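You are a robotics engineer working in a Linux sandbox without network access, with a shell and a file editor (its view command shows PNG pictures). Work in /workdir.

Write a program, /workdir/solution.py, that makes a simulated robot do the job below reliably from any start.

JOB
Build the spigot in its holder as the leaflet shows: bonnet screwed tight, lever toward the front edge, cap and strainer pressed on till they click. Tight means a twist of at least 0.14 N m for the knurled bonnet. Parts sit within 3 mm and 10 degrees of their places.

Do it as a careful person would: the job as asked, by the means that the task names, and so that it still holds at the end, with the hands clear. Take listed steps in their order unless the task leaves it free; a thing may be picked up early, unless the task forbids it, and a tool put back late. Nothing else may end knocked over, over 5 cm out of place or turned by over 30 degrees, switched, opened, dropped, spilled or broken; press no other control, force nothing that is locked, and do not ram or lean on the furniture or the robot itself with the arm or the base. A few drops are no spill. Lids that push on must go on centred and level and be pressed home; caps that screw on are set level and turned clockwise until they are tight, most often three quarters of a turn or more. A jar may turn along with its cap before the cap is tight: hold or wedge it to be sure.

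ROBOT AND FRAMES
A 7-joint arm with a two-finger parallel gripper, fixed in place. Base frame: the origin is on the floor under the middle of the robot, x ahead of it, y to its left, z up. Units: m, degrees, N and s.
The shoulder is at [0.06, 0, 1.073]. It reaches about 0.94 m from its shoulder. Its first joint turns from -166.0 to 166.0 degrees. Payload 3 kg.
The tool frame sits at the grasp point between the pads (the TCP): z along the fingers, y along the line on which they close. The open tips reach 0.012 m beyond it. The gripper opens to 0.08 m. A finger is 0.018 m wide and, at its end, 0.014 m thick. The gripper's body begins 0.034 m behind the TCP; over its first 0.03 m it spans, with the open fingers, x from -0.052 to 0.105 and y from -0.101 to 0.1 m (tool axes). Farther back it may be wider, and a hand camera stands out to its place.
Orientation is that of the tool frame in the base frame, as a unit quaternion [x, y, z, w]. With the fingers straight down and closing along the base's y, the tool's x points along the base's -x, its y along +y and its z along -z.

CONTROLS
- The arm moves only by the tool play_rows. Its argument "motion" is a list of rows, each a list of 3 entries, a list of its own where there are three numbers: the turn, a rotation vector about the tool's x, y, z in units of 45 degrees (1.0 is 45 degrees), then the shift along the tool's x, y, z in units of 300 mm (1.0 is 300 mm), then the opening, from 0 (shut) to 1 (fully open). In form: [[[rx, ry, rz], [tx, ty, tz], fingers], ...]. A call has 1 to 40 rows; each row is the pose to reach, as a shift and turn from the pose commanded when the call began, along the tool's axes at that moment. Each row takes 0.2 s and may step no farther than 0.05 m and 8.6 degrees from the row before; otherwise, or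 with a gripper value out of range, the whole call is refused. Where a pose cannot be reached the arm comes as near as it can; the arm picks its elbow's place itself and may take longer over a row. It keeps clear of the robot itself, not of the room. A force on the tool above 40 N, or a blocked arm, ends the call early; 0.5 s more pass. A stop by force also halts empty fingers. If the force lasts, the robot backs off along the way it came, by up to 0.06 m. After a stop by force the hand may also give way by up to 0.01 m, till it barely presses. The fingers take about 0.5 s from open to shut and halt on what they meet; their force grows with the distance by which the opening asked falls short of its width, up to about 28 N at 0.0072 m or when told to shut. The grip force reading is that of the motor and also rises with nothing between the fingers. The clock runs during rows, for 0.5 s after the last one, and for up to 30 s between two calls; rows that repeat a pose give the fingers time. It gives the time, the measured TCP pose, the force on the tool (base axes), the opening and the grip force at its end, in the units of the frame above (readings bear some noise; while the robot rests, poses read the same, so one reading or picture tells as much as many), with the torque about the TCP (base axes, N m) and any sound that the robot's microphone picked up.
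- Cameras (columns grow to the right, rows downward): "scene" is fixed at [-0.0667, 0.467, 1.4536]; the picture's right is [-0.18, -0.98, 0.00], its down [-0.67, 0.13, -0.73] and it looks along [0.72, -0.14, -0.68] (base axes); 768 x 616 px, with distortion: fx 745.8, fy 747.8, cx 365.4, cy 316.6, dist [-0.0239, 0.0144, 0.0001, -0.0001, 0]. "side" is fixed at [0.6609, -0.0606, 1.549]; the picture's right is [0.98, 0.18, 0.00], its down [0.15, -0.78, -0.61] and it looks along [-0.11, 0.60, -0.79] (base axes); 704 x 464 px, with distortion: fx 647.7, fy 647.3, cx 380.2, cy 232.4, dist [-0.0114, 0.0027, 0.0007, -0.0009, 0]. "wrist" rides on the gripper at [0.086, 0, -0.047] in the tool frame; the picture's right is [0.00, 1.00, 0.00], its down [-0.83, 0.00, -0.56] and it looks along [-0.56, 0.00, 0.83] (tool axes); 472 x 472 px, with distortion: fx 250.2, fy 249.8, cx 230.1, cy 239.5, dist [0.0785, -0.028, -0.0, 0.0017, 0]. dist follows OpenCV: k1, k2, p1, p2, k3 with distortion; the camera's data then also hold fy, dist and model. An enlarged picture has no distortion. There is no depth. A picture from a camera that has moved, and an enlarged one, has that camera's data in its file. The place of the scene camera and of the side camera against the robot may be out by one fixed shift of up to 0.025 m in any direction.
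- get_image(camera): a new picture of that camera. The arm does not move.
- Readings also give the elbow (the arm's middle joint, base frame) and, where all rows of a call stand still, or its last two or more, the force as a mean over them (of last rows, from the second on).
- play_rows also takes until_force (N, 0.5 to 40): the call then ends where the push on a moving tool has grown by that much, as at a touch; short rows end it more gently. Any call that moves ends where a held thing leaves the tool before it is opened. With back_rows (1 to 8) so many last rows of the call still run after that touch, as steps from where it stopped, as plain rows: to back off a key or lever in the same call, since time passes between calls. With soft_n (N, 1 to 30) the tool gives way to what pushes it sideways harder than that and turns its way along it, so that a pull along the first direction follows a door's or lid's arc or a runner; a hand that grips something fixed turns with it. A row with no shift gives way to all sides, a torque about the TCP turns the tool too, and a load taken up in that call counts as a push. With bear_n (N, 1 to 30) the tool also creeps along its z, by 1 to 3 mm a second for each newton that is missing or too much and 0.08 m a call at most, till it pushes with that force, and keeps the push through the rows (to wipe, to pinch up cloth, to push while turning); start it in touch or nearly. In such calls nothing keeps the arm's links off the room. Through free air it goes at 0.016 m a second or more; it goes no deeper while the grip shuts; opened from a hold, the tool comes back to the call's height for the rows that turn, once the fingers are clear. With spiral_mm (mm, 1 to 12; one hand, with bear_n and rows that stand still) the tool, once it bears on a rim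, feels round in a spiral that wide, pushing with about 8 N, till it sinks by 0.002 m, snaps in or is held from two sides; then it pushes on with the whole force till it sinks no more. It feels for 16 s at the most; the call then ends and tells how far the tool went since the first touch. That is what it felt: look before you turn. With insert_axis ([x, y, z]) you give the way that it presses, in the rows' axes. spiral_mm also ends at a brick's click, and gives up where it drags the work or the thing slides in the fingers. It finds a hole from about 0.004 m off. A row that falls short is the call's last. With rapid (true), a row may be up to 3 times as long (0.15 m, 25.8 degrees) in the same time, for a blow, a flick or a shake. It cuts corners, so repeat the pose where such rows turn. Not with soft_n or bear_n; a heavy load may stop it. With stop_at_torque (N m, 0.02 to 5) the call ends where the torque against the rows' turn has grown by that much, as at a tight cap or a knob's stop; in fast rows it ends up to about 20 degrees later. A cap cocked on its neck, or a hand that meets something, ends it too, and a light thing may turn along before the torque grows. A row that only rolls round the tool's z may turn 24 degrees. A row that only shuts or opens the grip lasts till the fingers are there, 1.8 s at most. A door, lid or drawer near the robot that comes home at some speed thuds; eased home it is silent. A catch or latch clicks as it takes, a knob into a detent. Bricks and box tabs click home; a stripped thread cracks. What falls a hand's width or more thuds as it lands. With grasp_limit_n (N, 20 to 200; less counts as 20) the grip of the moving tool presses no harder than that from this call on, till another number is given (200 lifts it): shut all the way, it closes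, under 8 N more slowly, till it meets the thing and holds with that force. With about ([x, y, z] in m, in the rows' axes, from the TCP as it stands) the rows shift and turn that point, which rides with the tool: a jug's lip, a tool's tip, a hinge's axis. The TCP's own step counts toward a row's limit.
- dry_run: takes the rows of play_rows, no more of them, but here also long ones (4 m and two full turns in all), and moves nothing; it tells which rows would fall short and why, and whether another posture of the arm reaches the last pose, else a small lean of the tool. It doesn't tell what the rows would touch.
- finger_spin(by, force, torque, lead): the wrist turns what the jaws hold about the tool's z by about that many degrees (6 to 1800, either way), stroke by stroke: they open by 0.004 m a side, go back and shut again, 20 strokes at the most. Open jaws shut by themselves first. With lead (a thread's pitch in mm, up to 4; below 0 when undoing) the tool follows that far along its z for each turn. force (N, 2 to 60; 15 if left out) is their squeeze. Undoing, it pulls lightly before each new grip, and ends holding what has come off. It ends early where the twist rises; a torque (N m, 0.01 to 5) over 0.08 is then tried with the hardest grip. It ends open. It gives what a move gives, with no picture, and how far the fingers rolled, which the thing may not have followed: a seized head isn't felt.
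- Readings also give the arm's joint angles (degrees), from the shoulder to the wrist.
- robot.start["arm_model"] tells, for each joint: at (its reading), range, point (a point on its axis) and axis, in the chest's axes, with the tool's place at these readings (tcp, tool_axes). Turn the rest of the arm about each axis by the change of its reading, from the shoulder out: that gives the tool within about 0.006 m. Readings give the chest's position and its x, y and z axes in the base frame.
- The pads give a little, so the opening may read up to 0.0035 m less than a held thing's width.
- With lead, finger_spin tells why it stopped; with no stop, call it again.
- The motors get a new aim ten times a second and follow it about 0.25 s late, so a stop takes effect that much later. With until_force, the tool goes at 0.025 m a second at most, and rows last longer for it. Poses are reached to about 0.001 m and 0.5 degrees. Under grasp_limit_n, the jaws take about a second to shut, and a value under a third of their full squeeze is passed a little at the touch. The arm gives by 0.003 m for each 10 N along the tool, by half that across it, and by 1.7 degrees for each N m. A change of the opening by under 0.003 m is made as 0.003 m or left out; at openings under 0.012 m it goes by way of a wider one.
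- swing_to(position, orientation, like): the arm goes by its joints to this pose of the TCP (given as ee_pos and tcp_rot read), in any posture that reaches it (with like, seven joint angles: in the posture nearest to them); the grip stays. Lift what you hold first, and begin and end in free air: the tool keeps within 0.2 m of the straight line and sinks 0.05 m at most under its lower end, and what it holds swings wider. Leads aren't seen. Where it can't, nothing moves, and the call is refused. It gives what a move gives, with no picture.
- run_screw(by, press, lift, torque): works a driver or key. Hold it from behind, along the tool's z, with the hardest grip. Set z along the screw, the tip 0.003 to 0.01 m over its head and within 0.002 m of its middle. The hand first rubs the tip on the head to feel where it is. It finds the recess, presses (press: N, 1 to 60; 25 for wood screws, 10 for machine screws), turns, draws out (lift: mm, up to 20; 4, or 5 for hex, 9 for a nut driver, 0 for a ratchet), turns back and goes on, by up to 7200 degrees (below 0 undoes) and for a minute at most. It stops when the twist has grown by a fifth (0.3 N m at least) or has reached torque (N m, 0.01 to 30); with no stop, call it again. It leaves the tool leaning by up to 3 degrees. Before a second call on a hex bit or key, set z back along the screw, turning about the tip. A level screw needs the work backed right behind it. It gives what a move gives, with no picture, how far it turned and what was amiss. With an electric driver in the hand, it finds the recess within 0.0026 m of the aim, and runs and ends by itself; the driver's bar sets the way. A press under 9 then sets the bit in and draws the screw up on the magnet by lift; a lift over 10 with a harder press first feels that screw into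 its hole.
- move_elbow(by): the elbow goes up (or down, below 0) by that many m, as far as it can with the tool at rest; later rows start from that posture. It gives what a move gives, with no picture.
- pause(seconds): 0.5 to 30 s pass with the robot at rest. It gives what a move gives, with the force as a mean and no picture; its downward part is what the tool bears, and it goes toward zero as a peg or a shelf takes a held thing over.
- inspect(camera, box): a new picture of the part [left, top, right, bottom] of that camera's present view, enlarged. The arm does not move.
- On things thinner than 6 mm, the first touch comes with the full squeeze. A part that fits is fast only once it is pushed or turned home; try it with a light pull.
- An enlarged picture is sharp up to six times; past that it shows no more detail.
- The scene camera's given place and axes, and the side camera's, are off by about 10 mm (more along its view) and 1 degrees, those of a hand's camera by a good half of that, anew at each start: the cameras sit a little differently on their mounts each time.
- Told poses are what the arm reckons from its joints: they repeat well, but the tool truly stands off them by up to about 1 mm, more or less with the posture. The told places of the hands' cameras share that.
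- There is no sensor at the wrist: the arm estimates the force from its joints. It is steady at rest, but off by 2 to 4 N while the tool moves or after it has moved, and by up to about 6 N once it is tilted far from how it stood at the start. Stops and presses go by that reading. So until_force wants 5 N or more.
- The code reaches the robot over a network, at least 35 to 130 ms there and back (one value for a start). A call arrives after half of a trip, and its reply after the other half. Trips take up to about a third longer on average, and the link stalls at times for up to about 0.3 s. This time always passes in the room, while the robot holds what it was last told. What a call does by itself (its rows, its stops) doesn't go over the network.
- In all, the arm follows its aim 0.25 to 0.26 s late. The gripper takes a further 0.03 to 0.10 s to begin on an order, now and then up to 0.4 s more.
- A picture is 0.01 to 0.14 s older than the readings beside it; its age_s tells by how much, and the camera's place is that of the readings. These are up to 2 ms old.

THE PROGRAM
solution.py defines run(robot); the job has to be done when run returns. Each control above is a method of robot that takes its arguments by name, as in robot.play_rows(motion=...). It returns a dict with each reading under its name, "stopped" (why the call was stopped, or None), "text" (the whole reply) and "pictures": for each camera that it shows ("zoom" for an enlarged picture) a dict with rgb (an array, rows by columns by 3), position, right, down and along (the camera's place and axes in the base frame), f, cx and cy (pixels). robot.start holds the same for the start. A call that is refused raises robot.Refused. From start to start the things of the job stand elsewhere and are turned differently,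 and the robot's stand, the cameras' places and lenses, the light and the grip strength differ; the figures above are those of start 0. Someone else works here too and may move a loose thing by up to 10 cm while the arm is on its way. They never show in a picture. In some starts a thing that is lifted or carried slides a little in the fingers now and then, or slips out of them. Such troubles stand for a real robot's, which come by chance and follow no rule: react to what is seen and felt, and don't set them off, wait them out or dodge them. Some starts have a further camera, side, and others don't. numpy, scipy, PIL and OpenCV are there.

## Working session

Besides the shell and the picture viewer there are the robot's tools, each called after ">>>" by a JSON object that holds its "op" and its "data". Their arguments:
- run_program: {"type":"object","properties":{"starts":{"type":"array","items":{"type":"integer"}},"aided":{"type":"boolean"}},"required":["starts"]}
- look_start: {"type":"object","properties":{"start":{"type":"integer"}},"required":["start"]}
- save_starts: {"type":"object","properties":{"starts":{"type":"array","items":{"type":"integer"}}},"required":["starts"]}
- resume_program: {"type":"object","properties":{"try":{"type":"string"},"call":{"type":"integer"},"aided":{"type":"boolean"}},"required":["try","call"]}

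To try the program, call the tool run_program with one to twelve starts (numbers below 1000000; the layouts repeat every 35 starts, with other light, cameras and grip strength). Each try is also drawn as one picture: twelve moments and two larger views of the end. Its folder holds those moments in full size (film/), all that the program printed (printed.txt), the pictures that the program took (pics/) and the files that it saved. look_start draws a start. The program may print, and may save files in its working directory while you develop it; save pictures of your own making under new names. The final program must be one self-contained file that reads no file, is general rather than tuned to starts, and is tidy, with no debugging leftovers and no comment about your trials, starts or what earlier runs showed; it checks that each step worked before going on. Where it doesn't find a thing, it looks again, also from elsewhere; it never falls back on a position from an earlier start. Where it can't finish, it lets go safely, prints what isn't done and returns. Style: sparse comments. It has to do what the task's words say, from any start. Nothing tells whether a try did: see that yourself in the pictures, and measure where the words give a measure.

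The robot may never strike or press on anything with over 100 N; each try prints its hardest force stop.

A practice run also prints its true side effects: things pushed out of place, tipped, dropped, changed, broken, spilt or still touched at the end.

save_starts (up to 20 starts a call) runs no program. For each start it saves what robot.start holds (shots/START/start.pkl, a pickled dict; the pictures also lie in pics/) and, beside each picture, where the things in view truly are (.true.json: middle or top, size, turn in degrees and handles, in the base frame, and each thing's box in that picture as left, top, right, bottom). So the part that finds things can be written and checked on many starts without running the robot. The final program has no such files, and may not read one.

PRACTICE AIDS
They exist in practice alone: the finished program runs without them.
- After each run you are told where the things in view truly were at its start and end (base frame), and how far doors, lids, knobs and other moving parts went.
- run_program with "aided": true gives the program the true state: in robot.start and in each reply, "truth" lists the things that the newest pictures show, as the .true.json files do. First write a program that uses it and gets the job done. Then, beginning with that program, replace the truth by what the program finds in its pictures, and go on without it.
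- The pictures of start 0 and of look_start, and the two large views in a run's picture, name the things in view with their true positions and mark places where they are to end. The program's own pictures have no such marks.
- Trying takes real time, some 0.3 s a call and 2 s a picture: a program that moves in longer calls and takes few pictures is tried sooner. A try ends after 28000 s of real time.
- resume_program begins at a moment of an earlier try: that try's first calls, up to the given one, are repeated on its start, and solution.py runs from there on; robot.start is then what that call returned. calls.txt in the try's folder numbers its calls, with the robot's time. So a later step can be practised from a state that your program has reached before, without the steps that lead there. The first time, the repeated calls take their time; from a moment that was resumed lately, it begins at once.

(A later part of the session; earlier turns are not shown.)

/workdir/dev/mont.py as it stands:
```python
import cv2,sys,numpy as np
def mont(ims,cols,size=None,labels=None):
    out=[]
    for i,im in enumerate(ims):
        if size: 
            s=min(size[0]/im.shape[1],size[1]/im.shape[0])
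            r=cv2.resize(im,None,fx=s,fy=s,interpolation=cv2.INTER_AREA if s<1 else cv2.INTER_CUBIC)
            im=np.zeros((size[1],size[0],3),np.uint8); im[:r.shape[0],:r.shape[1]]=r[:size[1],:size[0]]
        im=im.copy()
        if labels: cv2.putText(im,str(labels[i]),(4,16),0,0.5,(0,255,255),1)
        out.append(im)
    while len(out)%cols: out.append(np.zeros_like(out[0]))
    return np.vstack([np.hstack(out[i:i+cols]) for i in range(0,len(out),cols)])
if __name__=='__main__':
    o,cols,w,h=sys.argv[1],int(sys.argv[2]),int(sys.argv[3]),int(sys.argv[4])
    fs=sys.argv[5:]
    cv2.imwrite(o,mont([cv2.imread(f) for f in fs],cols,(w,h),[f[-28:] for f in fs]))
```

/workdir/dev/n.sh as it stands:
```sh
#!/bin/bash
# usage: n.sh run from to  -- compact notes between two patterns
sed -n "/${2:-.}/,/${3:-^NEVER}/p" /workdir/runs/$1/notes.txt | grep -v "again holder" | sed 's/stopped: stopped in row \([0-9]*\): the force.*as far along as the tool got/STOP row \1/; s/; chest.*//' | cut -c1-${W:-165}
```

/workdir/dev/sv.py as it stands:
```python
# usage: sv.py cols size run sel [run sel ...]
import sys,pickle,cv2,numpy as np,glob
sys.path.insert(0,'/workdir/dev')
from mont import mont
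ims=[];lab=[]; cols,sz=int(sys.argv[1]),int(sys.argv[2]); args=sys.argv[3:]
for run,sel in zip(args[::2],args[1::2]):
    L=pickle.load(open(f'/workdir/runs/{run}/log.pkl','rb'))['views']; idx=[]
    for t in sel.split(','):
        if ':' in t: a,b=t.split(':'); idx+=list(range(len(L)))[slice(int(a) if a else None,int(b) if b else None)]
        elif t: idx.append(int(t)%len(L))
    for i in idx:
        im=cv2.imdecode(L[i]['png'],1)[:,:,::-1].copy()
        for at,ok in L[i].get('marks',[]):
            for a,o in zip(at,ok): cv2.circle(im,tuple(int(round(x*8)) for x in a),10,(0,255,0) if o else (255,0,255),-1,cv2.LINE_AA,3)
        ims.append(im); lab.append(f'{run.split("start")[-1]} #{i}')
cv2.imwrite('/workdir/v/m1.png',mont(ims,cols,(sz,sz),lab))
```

>>> {"op": "run_program", "data": {"starts": [0,1,2,4]}}

```text
start 0: the program ran to its end; ended at 647 s after 492 calls; force stops 0; side effects: none; picture: runs/039_start0/film.png
truly, at the start (base frame, m): spigot body middle [0.444, 0.559, 0.758], turned 1.0 degrees; valve liner middle [0.666, 0.426, 0.755], turned 46.0 degrees; valve core middle [0.471, 0.409, 0.773], turned 50.0 degrees; stem seal middle [0.716, 0.389, 0.755], turned -30.0 degrees; spigot lever middle [0.52, 0.323, 0.746], turned -6.0 degrees; shank gasket middle [0.688, 0.341, 0.762], turned -120.0 degrees; knurled bonnet middle [0.524, 0.61, 0.75], turned -38.0 degrees; stem cap middle [0.528, 0.395, 0.748], turned -14.0 degrees; mesh strainer middle [0.663, 0.289, 0.757], turned 136.0 degrees
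truly, at the end (base frame, m): spigot body middle [0.593, 0.475, 0.792], turned -45.0 degrees; valve liner middle [0.593, 0.476, 0.793], turned 135.0 degrees; valve core middle [0.593, 0.476, 0.811], turned 135.0 degrees; stem seal middle [0.593, 0.475, 0.811], turned -39.0 degrees; spigot lever middle [0.578, 0.461, 0.828], turned -45.0 degrees; shank gasket middle [0.614, 0.454, 0.791], turned -135.0 degrees; knurled bonnet middle [0.593, 0.475, 0.812], turned -46.0 degrees; stem cap middle [0.593, 0.476, 0.843], turned 23.0 degrees; mesh strainer middle [0.664, 0.29, 0.757], turned 137.0 degrees; parts rest middle [0.688, 0.34, 0.748], turned -30.0 degrees; gift bottle middle [0.31, 0.631, 0.812], turned -70.0 degrees; gift bottle middle [0.37, 0.691, 0.812], turned -45.0 degrees; spigot leaflet middle [0.768, 0.691, 0.873], turned -31.0 degrees; gift bottle middle [0.43, 0.751, 0.812], turned -20.0 degrees
FAILED Unfinished('the gasket was not found')

start 1: the program ran to its end; ended at 535 s after 373 calls; force stops 0; side effects: none; picture: runs/039_start1/film.png
truly, at the start (base frame, m): spigot body middle [0.653, 0.496, 0.758], turned -120.0 degrees; valve liner middle [0.29, 0.452, 0.755], turned 67.0 degrees; valve core middle [0.29, 0.674, 0.773], turned 54.0 degrees; stem seal middle [0.566, 0.662, 0.755], turned -12.0 degrees; spigot lever middle [0.382, 0.438, 0.746], turned -75.0 degrees; shank gasket middle [0.555, 0.608, 0.762], turned -102.0 degrees; knurled bonnet middle [0.326, 0.524, 0.75], turned -165.0 degrees; stem cap middle [0.506, 0.473, 0.748], turned 111.0 degrees; mesh strainer middle [0.548, 0.551, 0.757], turned 155.0 degrees
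truly, at the end (base frame, m): spigot body middle [0.435, 0.555, 0.792], turned 1.0 degrees; valve liner middle [0.435, 0.556, 0.794], turned 1.0 degrees; valve core middle [0.435, 0.555, 0.811], turned -1.0 degrees; stem seal middle [0.435, 0.555, 0.811], turned -130.0 degrees; spigot lever middle [0.435, 0.534, 0.829], turned -1.0 degrees; shank gasket middle [0.555, 0.608, 0.762], turned -102.0 degrees; knurled bonnet middle [0.434, 0.555, 0.812], turned 97.0 degrees; stem cap middle [0.506, 0.473, 0.748], turned 111.0 degrees; mesh strainer middle [0.548, 0.551, 0.757], turned 155.0 degrees; parts rest middle [0.555, 0.607, 0.748], turned -12.0 degrees; gift bottle middle [0.123, 0.465, 0.812], turned -25.0 degrees; spigot leaflet middle [0.434, 0.869, 0.873], turned 8.0 degrees; gift bottle middle [0.123, 0.55, 0.812], turned 0.0 degrees; berry infuser middle [0.895, 0.465, 0.763], turned 0.0 degrees; gift bottle middle [0.123, 0.635, 0.812], turned 25.0 degrees; mint infuser middle [0.895, 0.555, 0.763], turned 0.0 degrees
FAILED Unfinished('the cap is not where it was')

start 2: the program ran to its end; ended at 523 s after 364 calls; force stops 0; side effects: spigot rest is still touched; spigot gasket is still touched; picture: runs/039_start2/film.png
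truly, at the start (base frame, m): spigot body middle [0.212, 0.398, 0.758], turned 177.0 degrees; valve liner middle [0.323, 0.348, 0.755], turned -68.0 degrees; valve core middle [0.438, 0.357, 0.773], turned 102.0 degrees; stem seal middle [0.564, 0.528, 0.755], turned -37.0 degrees; spigot lever middle [0.439, 0.286, 0.746], turned 69.0 degrees; shank gasket middle [0.531, 0.484, 0.762], turned -127.0 degrees; knurled bonnet middle [0.37, 0.575, 0.75], turned -139.0 degrees; stem cap middle [0.522, 0.362, 0.748], turned -2.0 degrees; mesh strainer middle [0.5, 0.436, 0.757], turned 129.0 degrees; parts rest middle [0.53, 0.483, 0.748], turned -37.0 degrees; gift bottle middle [0.073, 0.45, 0.812], turned 0.0 degrees; gift bottle middle [0.073, 0.365, 0.812], turned -25.0 degrees; gift bottle middle [0.073, 0.535, 0.812], turned 25.0 degrees; spigot leaflet middle [0.334, 0.773, 0.873], turned -6.0 degrees
truly, at the end (base frame, m): spigot body middle [0.384, 0.455, 0.792], turned -2.0 degrees; valve liner middle [0.384, 0.455, 0.793], turned -2.0 degrees; valve core middle [0.384, 0.455, 0.811], turned 2.0 degrees; stem seal middle [0.384, 0.455, 0.811], turned -113.0 degrees; spigot lever middle [0.384, 0.434, 0.829], turned 2.0 degrees; shank gasket middle [0.454, 0.454, 0.8], turned -28.0 degrees; knurled bonnet middle [0.384, 0.455, 0.812], turned 179.0 degrees; stem cap middle [0.384, 0.455, 0.843], turned 15.0 degrees; mesh strainer middle [0.503, 0.438, 0.757], turned 134.0 degrees; parts rest middle [0.533, 0.486, 0.748], turned -37.0 degrees; spigot leaflet middle [0.334, 0.773, 0.873], turned -6.0 degrees; gift bottle middle [0.073, 0.45, 0.812], turned 0.0 degrees; gift bottle middle [0.073, 0.535, 0.812], turned 25.0 degrees; gift bottle middle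 [0.073, 0.365, 0.812], turned -25.0 degrees; mint infuser middle [0.845, 0.455, 0.763], turned 0.0 degrees; berry infuser middle [0.845, 0.365, 0.763], turned 0.0 degrees
FAILED Unfinished('there is no room to set the gasket down')

start 4: the program ran to its end; ended at 310 s after 324 calls; force stops 0; side effects: none; picture: runs/039_start4/film.png
truly, at the start (base frame, m): spigot body middle [0.597, 0.11, 0.758], turned 135.0 degrees; valve liner middle [0.656, 0.196, 0.755], turned -154.0 degrees; valve core middle [0.698, 0.318, 0.773], turned -46.0 degrees; stem seal middle [0.94, 0.046, 0.755], turned -54.0 degrees; spigot lever middle [0.75, -0.047, 0.746], turned 36.0 degrees; shank gasket middle [0.896, 0.013, 0.762], turned -144.0 degrees; knurled bonnet middle [0.701, 0.233, 0.75], turned -36.0 degrees; stem cap middle [0.746, -0.137, 0.748], turned -35.0 degrees; mesh strainer middle [0.853, -0.024, 0.757], turned 113.0 degrees
truly, at the end (base frame, m): spigot body middle [0.77, 0.084, 0.792], turned -44.0 degrees; valve liner middle [0.77, 0.085, 0.793], turned -129.0 degrees; valve core middle [0.77, 0.085, 0.811], turned -130.0 degrees; stem seal middle [0.757, 0.071, 0.808], turned 78.0 degrees; spigot lever middle [0.75, -0.047, 0.746], turned 36.0 degrees; shank gasket middle [0.897, 0.013, 0.762], turned -144.0 degrees; knurled bonnet middle [0.701, 0.233, 0.75], turned -36.0 degrees; stem cap middle [0.746, -0.137, 0.748], turned -35.0 degrees; mesh strainer middle [0.853, -0.024, 0.757], turned 89.0 degrees; parts rest middle [0.896, 0.013, 0.748], turned -54.0 degrees; gift bottle middle [0.486, 0.242, 0.812], turned -70.0 degrees; gift bottle middle [0.547, 0.302, 0.812], turned -45.0 degrees; gift bottle middle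 [0.607, 0.362, 0.812], turned -20.0 degrees
FAILED Unfinished('the seal was not found')
```

```bash
cd /workdir && echo S0; dev/n.sh 039_start0 "DONE cap" "AGAIN" | grep -v " push " | cut -c1-150 | tail -22; echo S1; dev/n.sh 039_start1 "DONE lever" "AGAIN"| cut -c1-150; echo S2; dev/n.sh 039_start2 "DONE cap" "FAILED"| cut -c1-170 | head -30; echo S4;  dev/n.sh 039_start4 "DONE core" "AGAIN"| cut -c1-170 | head -30
```

```text
S0
c330    again body [0.09 0.03 -0.00 | 0.0 -0.0 0.4] 0.24 #152
c332 in hand [-0.6 -0.3 8.4 | z 0.936 0.013 -0.353 yaw -179.5] 0.70 change [0.0, -0.0, -0.0] [0.0, 0.0, 0.2] open 31.20 0.90 #153
c335 in hand [0.5 -0.4 7.8 | z 0.936 -0.005 -0.353 yaw 179.9] 0.74 change [1.0, -0.1, -0.6] [-0.2, -0.0, -1.0] open 32.00 2.30 #154
c335 gasket inserted [0.36 0.18 19.70 | 0.9 -0.1 0.4] [2.9, -4.5, -1.4] False
c339    again body [-1.03 0.07 0.00 | 0.0 -0.0 0.6] 0.34 #156
c340 gasket on base [-0.5 0.2 19.3 | z 0.008 0.035 0.999 yaw -179.6] 0.84 #157
c340 gasket press lean 20 roll 78
c344    again body [-0.82 0.08 0.00 | -0.0 -0.0 0.7] 0.42 #159
c363    again body [0.57 -0.13 -0.00 | -0.0 -0.0 0.6] 0.65 #161
c364 gasket on base [0.0 -0.0 2.2 | z 0.130 0.004 0.991 yaw -179.6] 0.65 #162
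c364 gasket felt -3.78 seen 2.24
c364 gasket press lean 0 roll 83
c367    again body [-0.23 0.13 -0.00 | 0.0 0.0 0.1] 0.77 #164
c381    again body [0.01 -0.25 -0.00 | 0.0 -0.0 0.3] 0.36 #166
c382 gasket on base [-0.0 0.2 28.7 | z -0.017 0.140 0.990 yaw -179.5] 0.07 #167
c386    again body [-0.71 0.07 0.00 | 0.0 0.0 0.1] 0.34 #169
c387 gasket on base [-0.0 0.0 8.0 | z 0.173 -0.019 0.985 yaw -179.5] 0.23 #170
c390    again body [-0.06 0.15 0.00 | 0.0 -0.0 0.1] 0.38 #172
c391 gasket on base [-0.0 -0.1 -1.5 | z -0.173 -0.001 0.985 yaw -179.5] 0.29 #173
c394    again body [-0.64 -0.15 -0.00 | -0.0 -0.0 -0.1] 0.42 #175
c395 gasket on base [-0.0 0.0 2.6 | z 0.020 0.006 1.000 yaw -179.6] 0.35 #176
c395 AGAIN the gasket is not on its base
S1
c303 DONE lever
c303 cap plan lean 0 roll -58 G [0.0 -0.0 14.0 | z -0.000 0.000 -1.000 yaw -75.0] 17.00
c305 cap lies [505.70 474.67 740.61 | 0.2 -0.1 -0.1] 0.80 change [1.21 0.31 0.95 | 0.2 -0.2 -0.1] #141
c305 cap plan lean 0 roll -58 G [0.0 -0.0 14.0 | z -0.000 0.000 -1.000 yaw -75.0] 17.00
c308 cap lies [505.76 474.79 740.72 | 0.2 0.0 0.1] 0.90 change [0.07 0.11 0.11 | -0.0 0.1 0.2] #142
c308    colour cap 1.00 [1.4, -2.1] grey
c309 AGAIN the cap is not where it was
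S2
c333 DONE cap
c333 gasket plan lean 20 roll -103 G [-7.8 0.0 2.8 | z 0.940 -0.000 -0.342 yaw -0.0] 31.80
c335 gasket lies [531.8 484.5 762.0 | z 0.797 -0.604 -0.005 yaw 145.2] 0.80 change [-1.63 0.02 0.11 | 0.3 0.6 -0.0] #154
c335 gasket plan lean 20 roll -103 G [-6.4 0.0 2.3 | z 0.940 -0.000 -0.342 yaw -0.0] 31.80
c338 gasket lies [532.2 483.8 762.1 | z 0.796 -0.606 0.010 yaw -37.1] 0.83 change [-0.06 -0.26 0.72 | 0.1 -0.9 0.0] #155
c342 in hand [-1.3 -0.0 7.6 | z 0.932 -0.007 -0.361 yaw 179.8] 0.77 change [-0.8, -0.1, 0.7] [-0.1, 0.2, -0.4] open 31.30 0.80 #156
c342 gasket deliver lean 21 roll -131 drop 19.0
c344 in hand [-1.1 -0.0 7.5 | z 0.939 -0.007 -0.344 yaw 179.7] 0.68 change [0.2, 0.0, -0.1] [0.0, -1.1, 0.0] open 31.30 0.80 #157
c346    again body [0.02 0.10 -0.00 | 0.0 -0.0 0.1] 0.13 #159
c348 in hand [-1.3 -0.0 7.6 | z 0.937 -0.006 -0.349 yaw 179.7] 0.70 change [-0.2, -0.0, 0.1] [0.0, 0.3, 0.1] open 31.30 1.00 #160
c351 in hand [7.2 0.1 5.2 | z 0.732 0.004 -0.681 yaw 179.9] 0.82 change [8.5, 0.1, -2.4] [0.3, 22.5, 0.5] open 31.60 3.00 #161
c351 gasket inserted [-0.1 -0.3 29.3 | z 0.383 0.011 0.924 yaw 0.0] [6.1, -0.1, 0.2] False
c353 in hand [7.5 0.1 5.1 | z 0.746 0.002 -0.666 yaw 179.8] 0.79 change [0.3, 0.0, -0.1] [-0.1, -1.1, -0.1] open 31.60 2.80 #162
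c353 gasket deliver lean 42 roll -137 drop 19.0
c355 in hand [7.5 0.1 5.1 | z 0.751 0.001 -0.660 yaw 179.7] 0.80 change [-0.0, -0.0, 0.0] [-0.0, -0.5, -0.1] open 31.60 3.50 #163
c357    again body [-1.78 -0.05 -0.02 | -0.0 -0.0 0.4] 0.34 #165
c359 in hand [7.5 0.1 5.1 | z 0.751 0.000 -0.660 yaw 179.7] 0.80 change [0.0, 0.0, -0.0] [-0.0, 0.0, -0.0] open 31.60 2.90 #166
c361    stopped: stopped in row 9: the held thing left the tool; the commanded pose is now the measured one [1.4, 0.0, 0.3]
c362 in hand [15.0 0.0 -2.3 | z 0.374 -0.015 -0.927 yaw 179.2] 0.79 change [7.5, -0.1, -7.4] [-0.4, 26.7, -1.0] open 30.90 0.10 #167
c362 gasket inserted [0.1 -0.7 29.5 | z 0.448 -0.018 0.894 yaw 0.8] [1.4, 0.0, 0.3] False
c364 in hand [12.7 -0.0 1.3 | z 0.240 -0.013 -0.971 yaw 178.9] 0.63 change [-2.3, -0.0, 3.6] [0.2, 8.1, -0.2] open 31.10 0.50 #168
c364 gasket set down at None
c364 FAILED Traceback (most recent call last):
S4
c168 DONE core
c168 seal plan lean 0 roll -21 G [-0.0 0.0 10.5 | z 0.000 -0.000 -1.000 yaw 150.0] 25.70
c170 seal lies [655.5 -2.1 741.7 | z 0.008 0.002 1.000 yaw 50.5] 0.80 change [0.67 0.44 -0.71 | 0.1 0.1 0.0] #72
c170 seal plan lean 0 roll -36 G [-0.0 0.0 12.0 | z 0.000 -0.000 -1.000 yaw 165.0] 25.70
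c173 seal lies [655.5 -2.0 742.0 | z 0.008 0.002 1.000 yaw 50.5] 0.76 change [0.10 0.04 0.24 | -0.0 0.0 0.0] #73
c177 in hand [-13.3 -0.0 19.8 | z 0.116 -0.003 -0.993 yaw 164.8] 0.36 change [-13.5, -0.4, 8.3] [-0.2, -6.6, -0.0] open 20.50 23.90 #74
c177 seal deliver lean 7 roll -40 drop 6.5
c179 in hand [-18.4 -0.2 22.7 | z 0.131 0.005 -0.991 yaw 164.8] 0.49 change [-5.0, -0.2, 2.8] [0.4, -0.9, 0.1] open 20.50 24.00 #75
c179 seal deliver lean 7 roll -40 drop 6.5
c181 in hand [-18.3 -0.2 22.6 | z 0.127 0.000 -0.992 yaw 164.7] 0.52 change [0.1, 0.0, -0.1] [-0.2, 0.2, -0.1] open 20.10 24.00 #76
c183    again body [0.07 -0.01 0.00 | -0.0 -0.0 0.0] 0.67 #78
c184    again core [0.13 0.19 0.00 | 0.2 -0.0 0.7] 0.70 #79
c186 in hand [-18.2 -0.2 22.5 | z 0.128 0.005 -0.992 yaw 164.8] 0.52 change [0.1, 0.0, -0.0] [0.3, -0.0, 0.1] open 20.10 23.80 #80
c189 in hand [-18.3 -0.1 22.6 | z 0.127 0.005 -0.992 yaw 164.8] 0.53 change [-0.0, 0.0, 0.0] [-0.0, 0.0, -0.0] open 20.10 23.90 #81
c189 seal inserted [0.43 0.07 5.90 | -0.2 -0.2 -0.1] [-0.1, -0.9, 1.0] False
c193    again body [-0.09 0.00 -0.00 | -0.0 -0.0 0.1] 0.57 #83
c194    again core [0.12 0.03 0.00 | -0.0 0.1 -1.2] 0.60 #84
c195 seal on base [-0.1 -0.2 -3.0 | z 0.046 -0.019 0.999 yaw 16.1] 0.32 #85
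c198    again body [0.03 0.02 0.00 | -0.0 -0.0 -0.3] 0.68 #87
c199    again core [-0.31 -0.04 -0.00 | -0.0 0.1 -0.9] 0.76 #88
c200 seal on base [0.0 -0.1 -3.1 | z 0.022 -0.007 1.000 yaw 17.3] 0.41 #89
c203    again body [0.07 -0.08 -0.00 | 0.0 -0.0 0.2] 0.57 #91
c204    again core [0.10 0.08 0.00 | 0.1 -0.0 0.8] 0.64 #92
c205 seal on base [-0.1 -0.3 -2.7 | z 0.015 -0.051 0.999 yaw 16.2] 0.31 #93
c208    again body [-0.01 -0.04 0.00 | 0.0 -0.0 -0.1] 0.66 #95
c209    again core [0.03 -0.13 -0.00 | -0.0 -0.0 -0.4] 0.64 #96
c210 seal on base [1.0 0.2 -0.9 | z 0.001 0.051 0.999 yaw 16.7] 0.23 #97
c210 AGAIN the seal is not on its base
```

```bash
cd /workdir && dev/n.sh 039_start0 "c340" "c364" | grep " push " | cut -c1-100 | tail -7; python3 dev/sv.py 4 380 039_start0 162,167,173 039_start1 142 039_start2 160,161 039_start4 74,81
```

```text
c353    push -6.8 lag 0.5 [0.3, -1.1, -1.5] [3.2, -2.5, -0.8] False
c354    push -4.1 lag 0.6 [0.5, -0.9, -1.2] [1.4, -0.9, -0.5] False
c355    push -1.7 lag 0.9 [0.5, -1.3, -1.4] [-0.3, 0.5, -0.3] False
c356    push 0.5 lag 0.5 [1.1, -2.2, -1.5] [-2.2, 2.7, -0.4] False
c357    push 3.4 lag 2.9 [3.5, -4.5, -1.6] [-2.4, 2.7, -0.2] False
c358    push 3.6 lag 5.3 [5.9, -6.8, -2.0] [-2.5, 2.8, -0.2] False
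c359    push 3.7 lag 7.7 [9.4, -9.7, -2.2] [-2.5, 2.9, -0.2] False
```

View /workdir/v/m1.png

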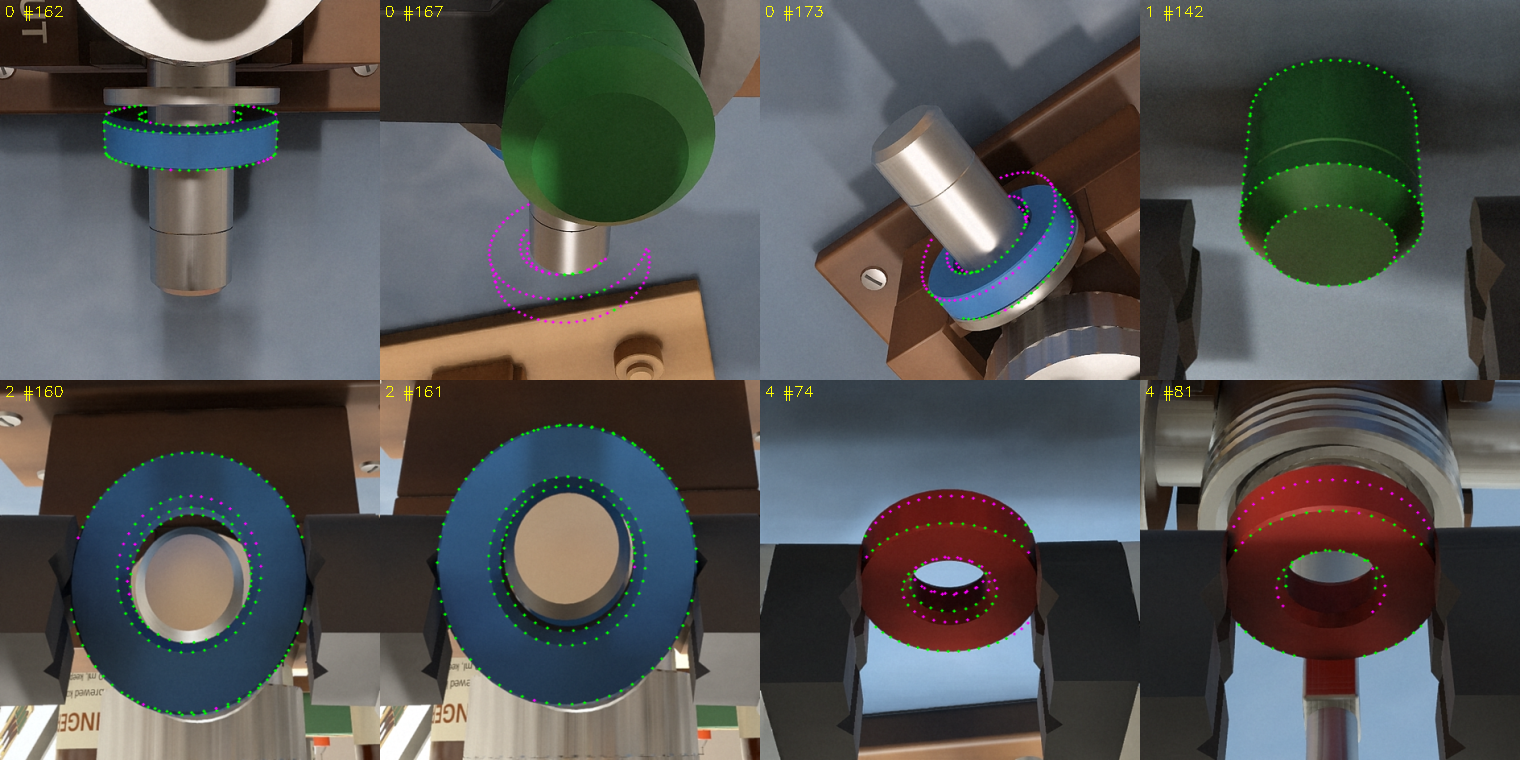

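```bash
cd /workdir && for s in 0 1 2; do dev/n.sh 039_start$s "DONE core" "DONE seal" | grep -E "in hand|inserted|plan" | cut -c1-170 | sed -n '2,3p;6,7p'; done; dev/n.sh 039_start4 "hemmed" "DONE prepare" | cut -c1-170;  python3 dev/sv.py 4 380 039_start4 $(dev/n.sh 039_start4 "hemmed" "DONE prepare" | grep -m1 "in hand" | sed 's/.*#//'),73 039_start0 $(dev/n.sh 039_start0 "DONE core" "DONE seal" | grep -m1 "in hand" | sed 's/.*#//')
```

```text
c155 seal plan lean 1 roll -59 G [0.0 -0.0 7.0 | z -0.000 0.000 -1.000 yaw -60.0] 25.70
c162 in hand [-0.8 -0.1 6.8 | z -0.002 0.019 -1.000 yaw -60.1] 0.61 change [-0.3, -0.4, -0.1] [1.0, 0.1, -0.0] open 24.80 28.30 #75
c172 in hand [-0.0 -0.3 6.3 | z -0.014 0.042 -0.999 yaw -60.1] 0.64 change [0.8, -0.1, -0.6] [0.3, 0.4, -0.0] open 24.80 27.50 #81
c172 seal inserted [1.05 0.13 11.97 | 0.1 -0.5 0.2] [1.8, -3.2, 0.0] False
c149 seal plan lean 20 roll -159 G [-0.8 -0.8 9.4 | z 0.242 0.242 -0.940 yaw 45.0] 25.70
c156 in hand [-2.5 0.1 9.0 | z 0.331 0.006 -0.944 yaw 46.9] 0.73 change [0.1, -0.3, -0.3] [0.5, 0.6, 0.4] open 23.80 44.80 #69
c167 in hand [-2.5 0.2 9.1 | z 0.319 0.010 -0.948 yaw 46.9] 0.66 change [-0.5, 0.0, 0.4] [0.4, -1.1, 0.3] open 23.80 44.80 #75
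c167 seal inserted [-0.89 -0.21 23.11 | -0.5 1.3 -0.2] [-0.1, 1.4, 2.2] False
c147 seal plan lean 1 roll -36 G [0.0 -0.0 7.0 | z -0.000 0.000 -1.000 yaw -60.0] 25.70
c154 in hand [0.6 -0.0 6.5 | z 0.007 0.008 -1.000 yaw -59.6] 0.64 change [-0.1, 0.2, -0.2] [0.3, -0.3, 0.0] open 24.50 40.20 #68
c164 in hand [1.0 -0.0 6.3 | z 0.005 0.005 -1.000 yaw -59.6] 0.67 change [-0.4, -0.0, 0.3] [0.0, -0.4, -0.0] open 24.50 40.90 #74
c164 seal inserted [0.45 0.36 23.51 | 0.2 0.2 0.1] [1.7, -0.6, -1.0] False
c35 hemmed in seal
c35 seal plan lean 39 roll -167 G [-0.2 -0.2 14.8 | z 0.455 0.455 -0.766 yaw 45.0] 25.70
c38 seal lies [940.8 46.5 754.4 | z 0.014 0.015 1.000 yaw -53.7] 0.82 change [-0.82 -1.29 -0.14 | 0.0 0.0 -0.1] #27
c38 seal plan lean 39 roll -184 G [-2.7 -4.6 13.8 | z 0.321 0.557 -0.766 yaw 60.0] 25.70
c41 seal lies [940.9 46.3 754.6 | z 0.012 0.013 1.000 yaw -53.5] 0.85 change [0.18 -0.01 0.13 | 0.2 -0.0 0.2] #28
c45 in hand [-3.4 -0.1 14.8 | z 0.595 -0.012 -0.804 yaw 64.4] 0.79 change [1.2, 0.5, 0.8] [-0.4, 3.4, -0.6] open 23.80 24.10 #29
c45 seal set down at [-20.0 -145.0 2.3 | z 0.001 -0.000 1.000 yaw 95.6]
c49 in hand [-3.3 -0.0 14.7 | z 0.589 -0.013 -0.808 yaw 64.2] 0.81 change [0.2, 0.1, -0.1] [-0.0, 0.4, -0.1] open 23.80 23.60 #30
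c52 DONE prepare
```

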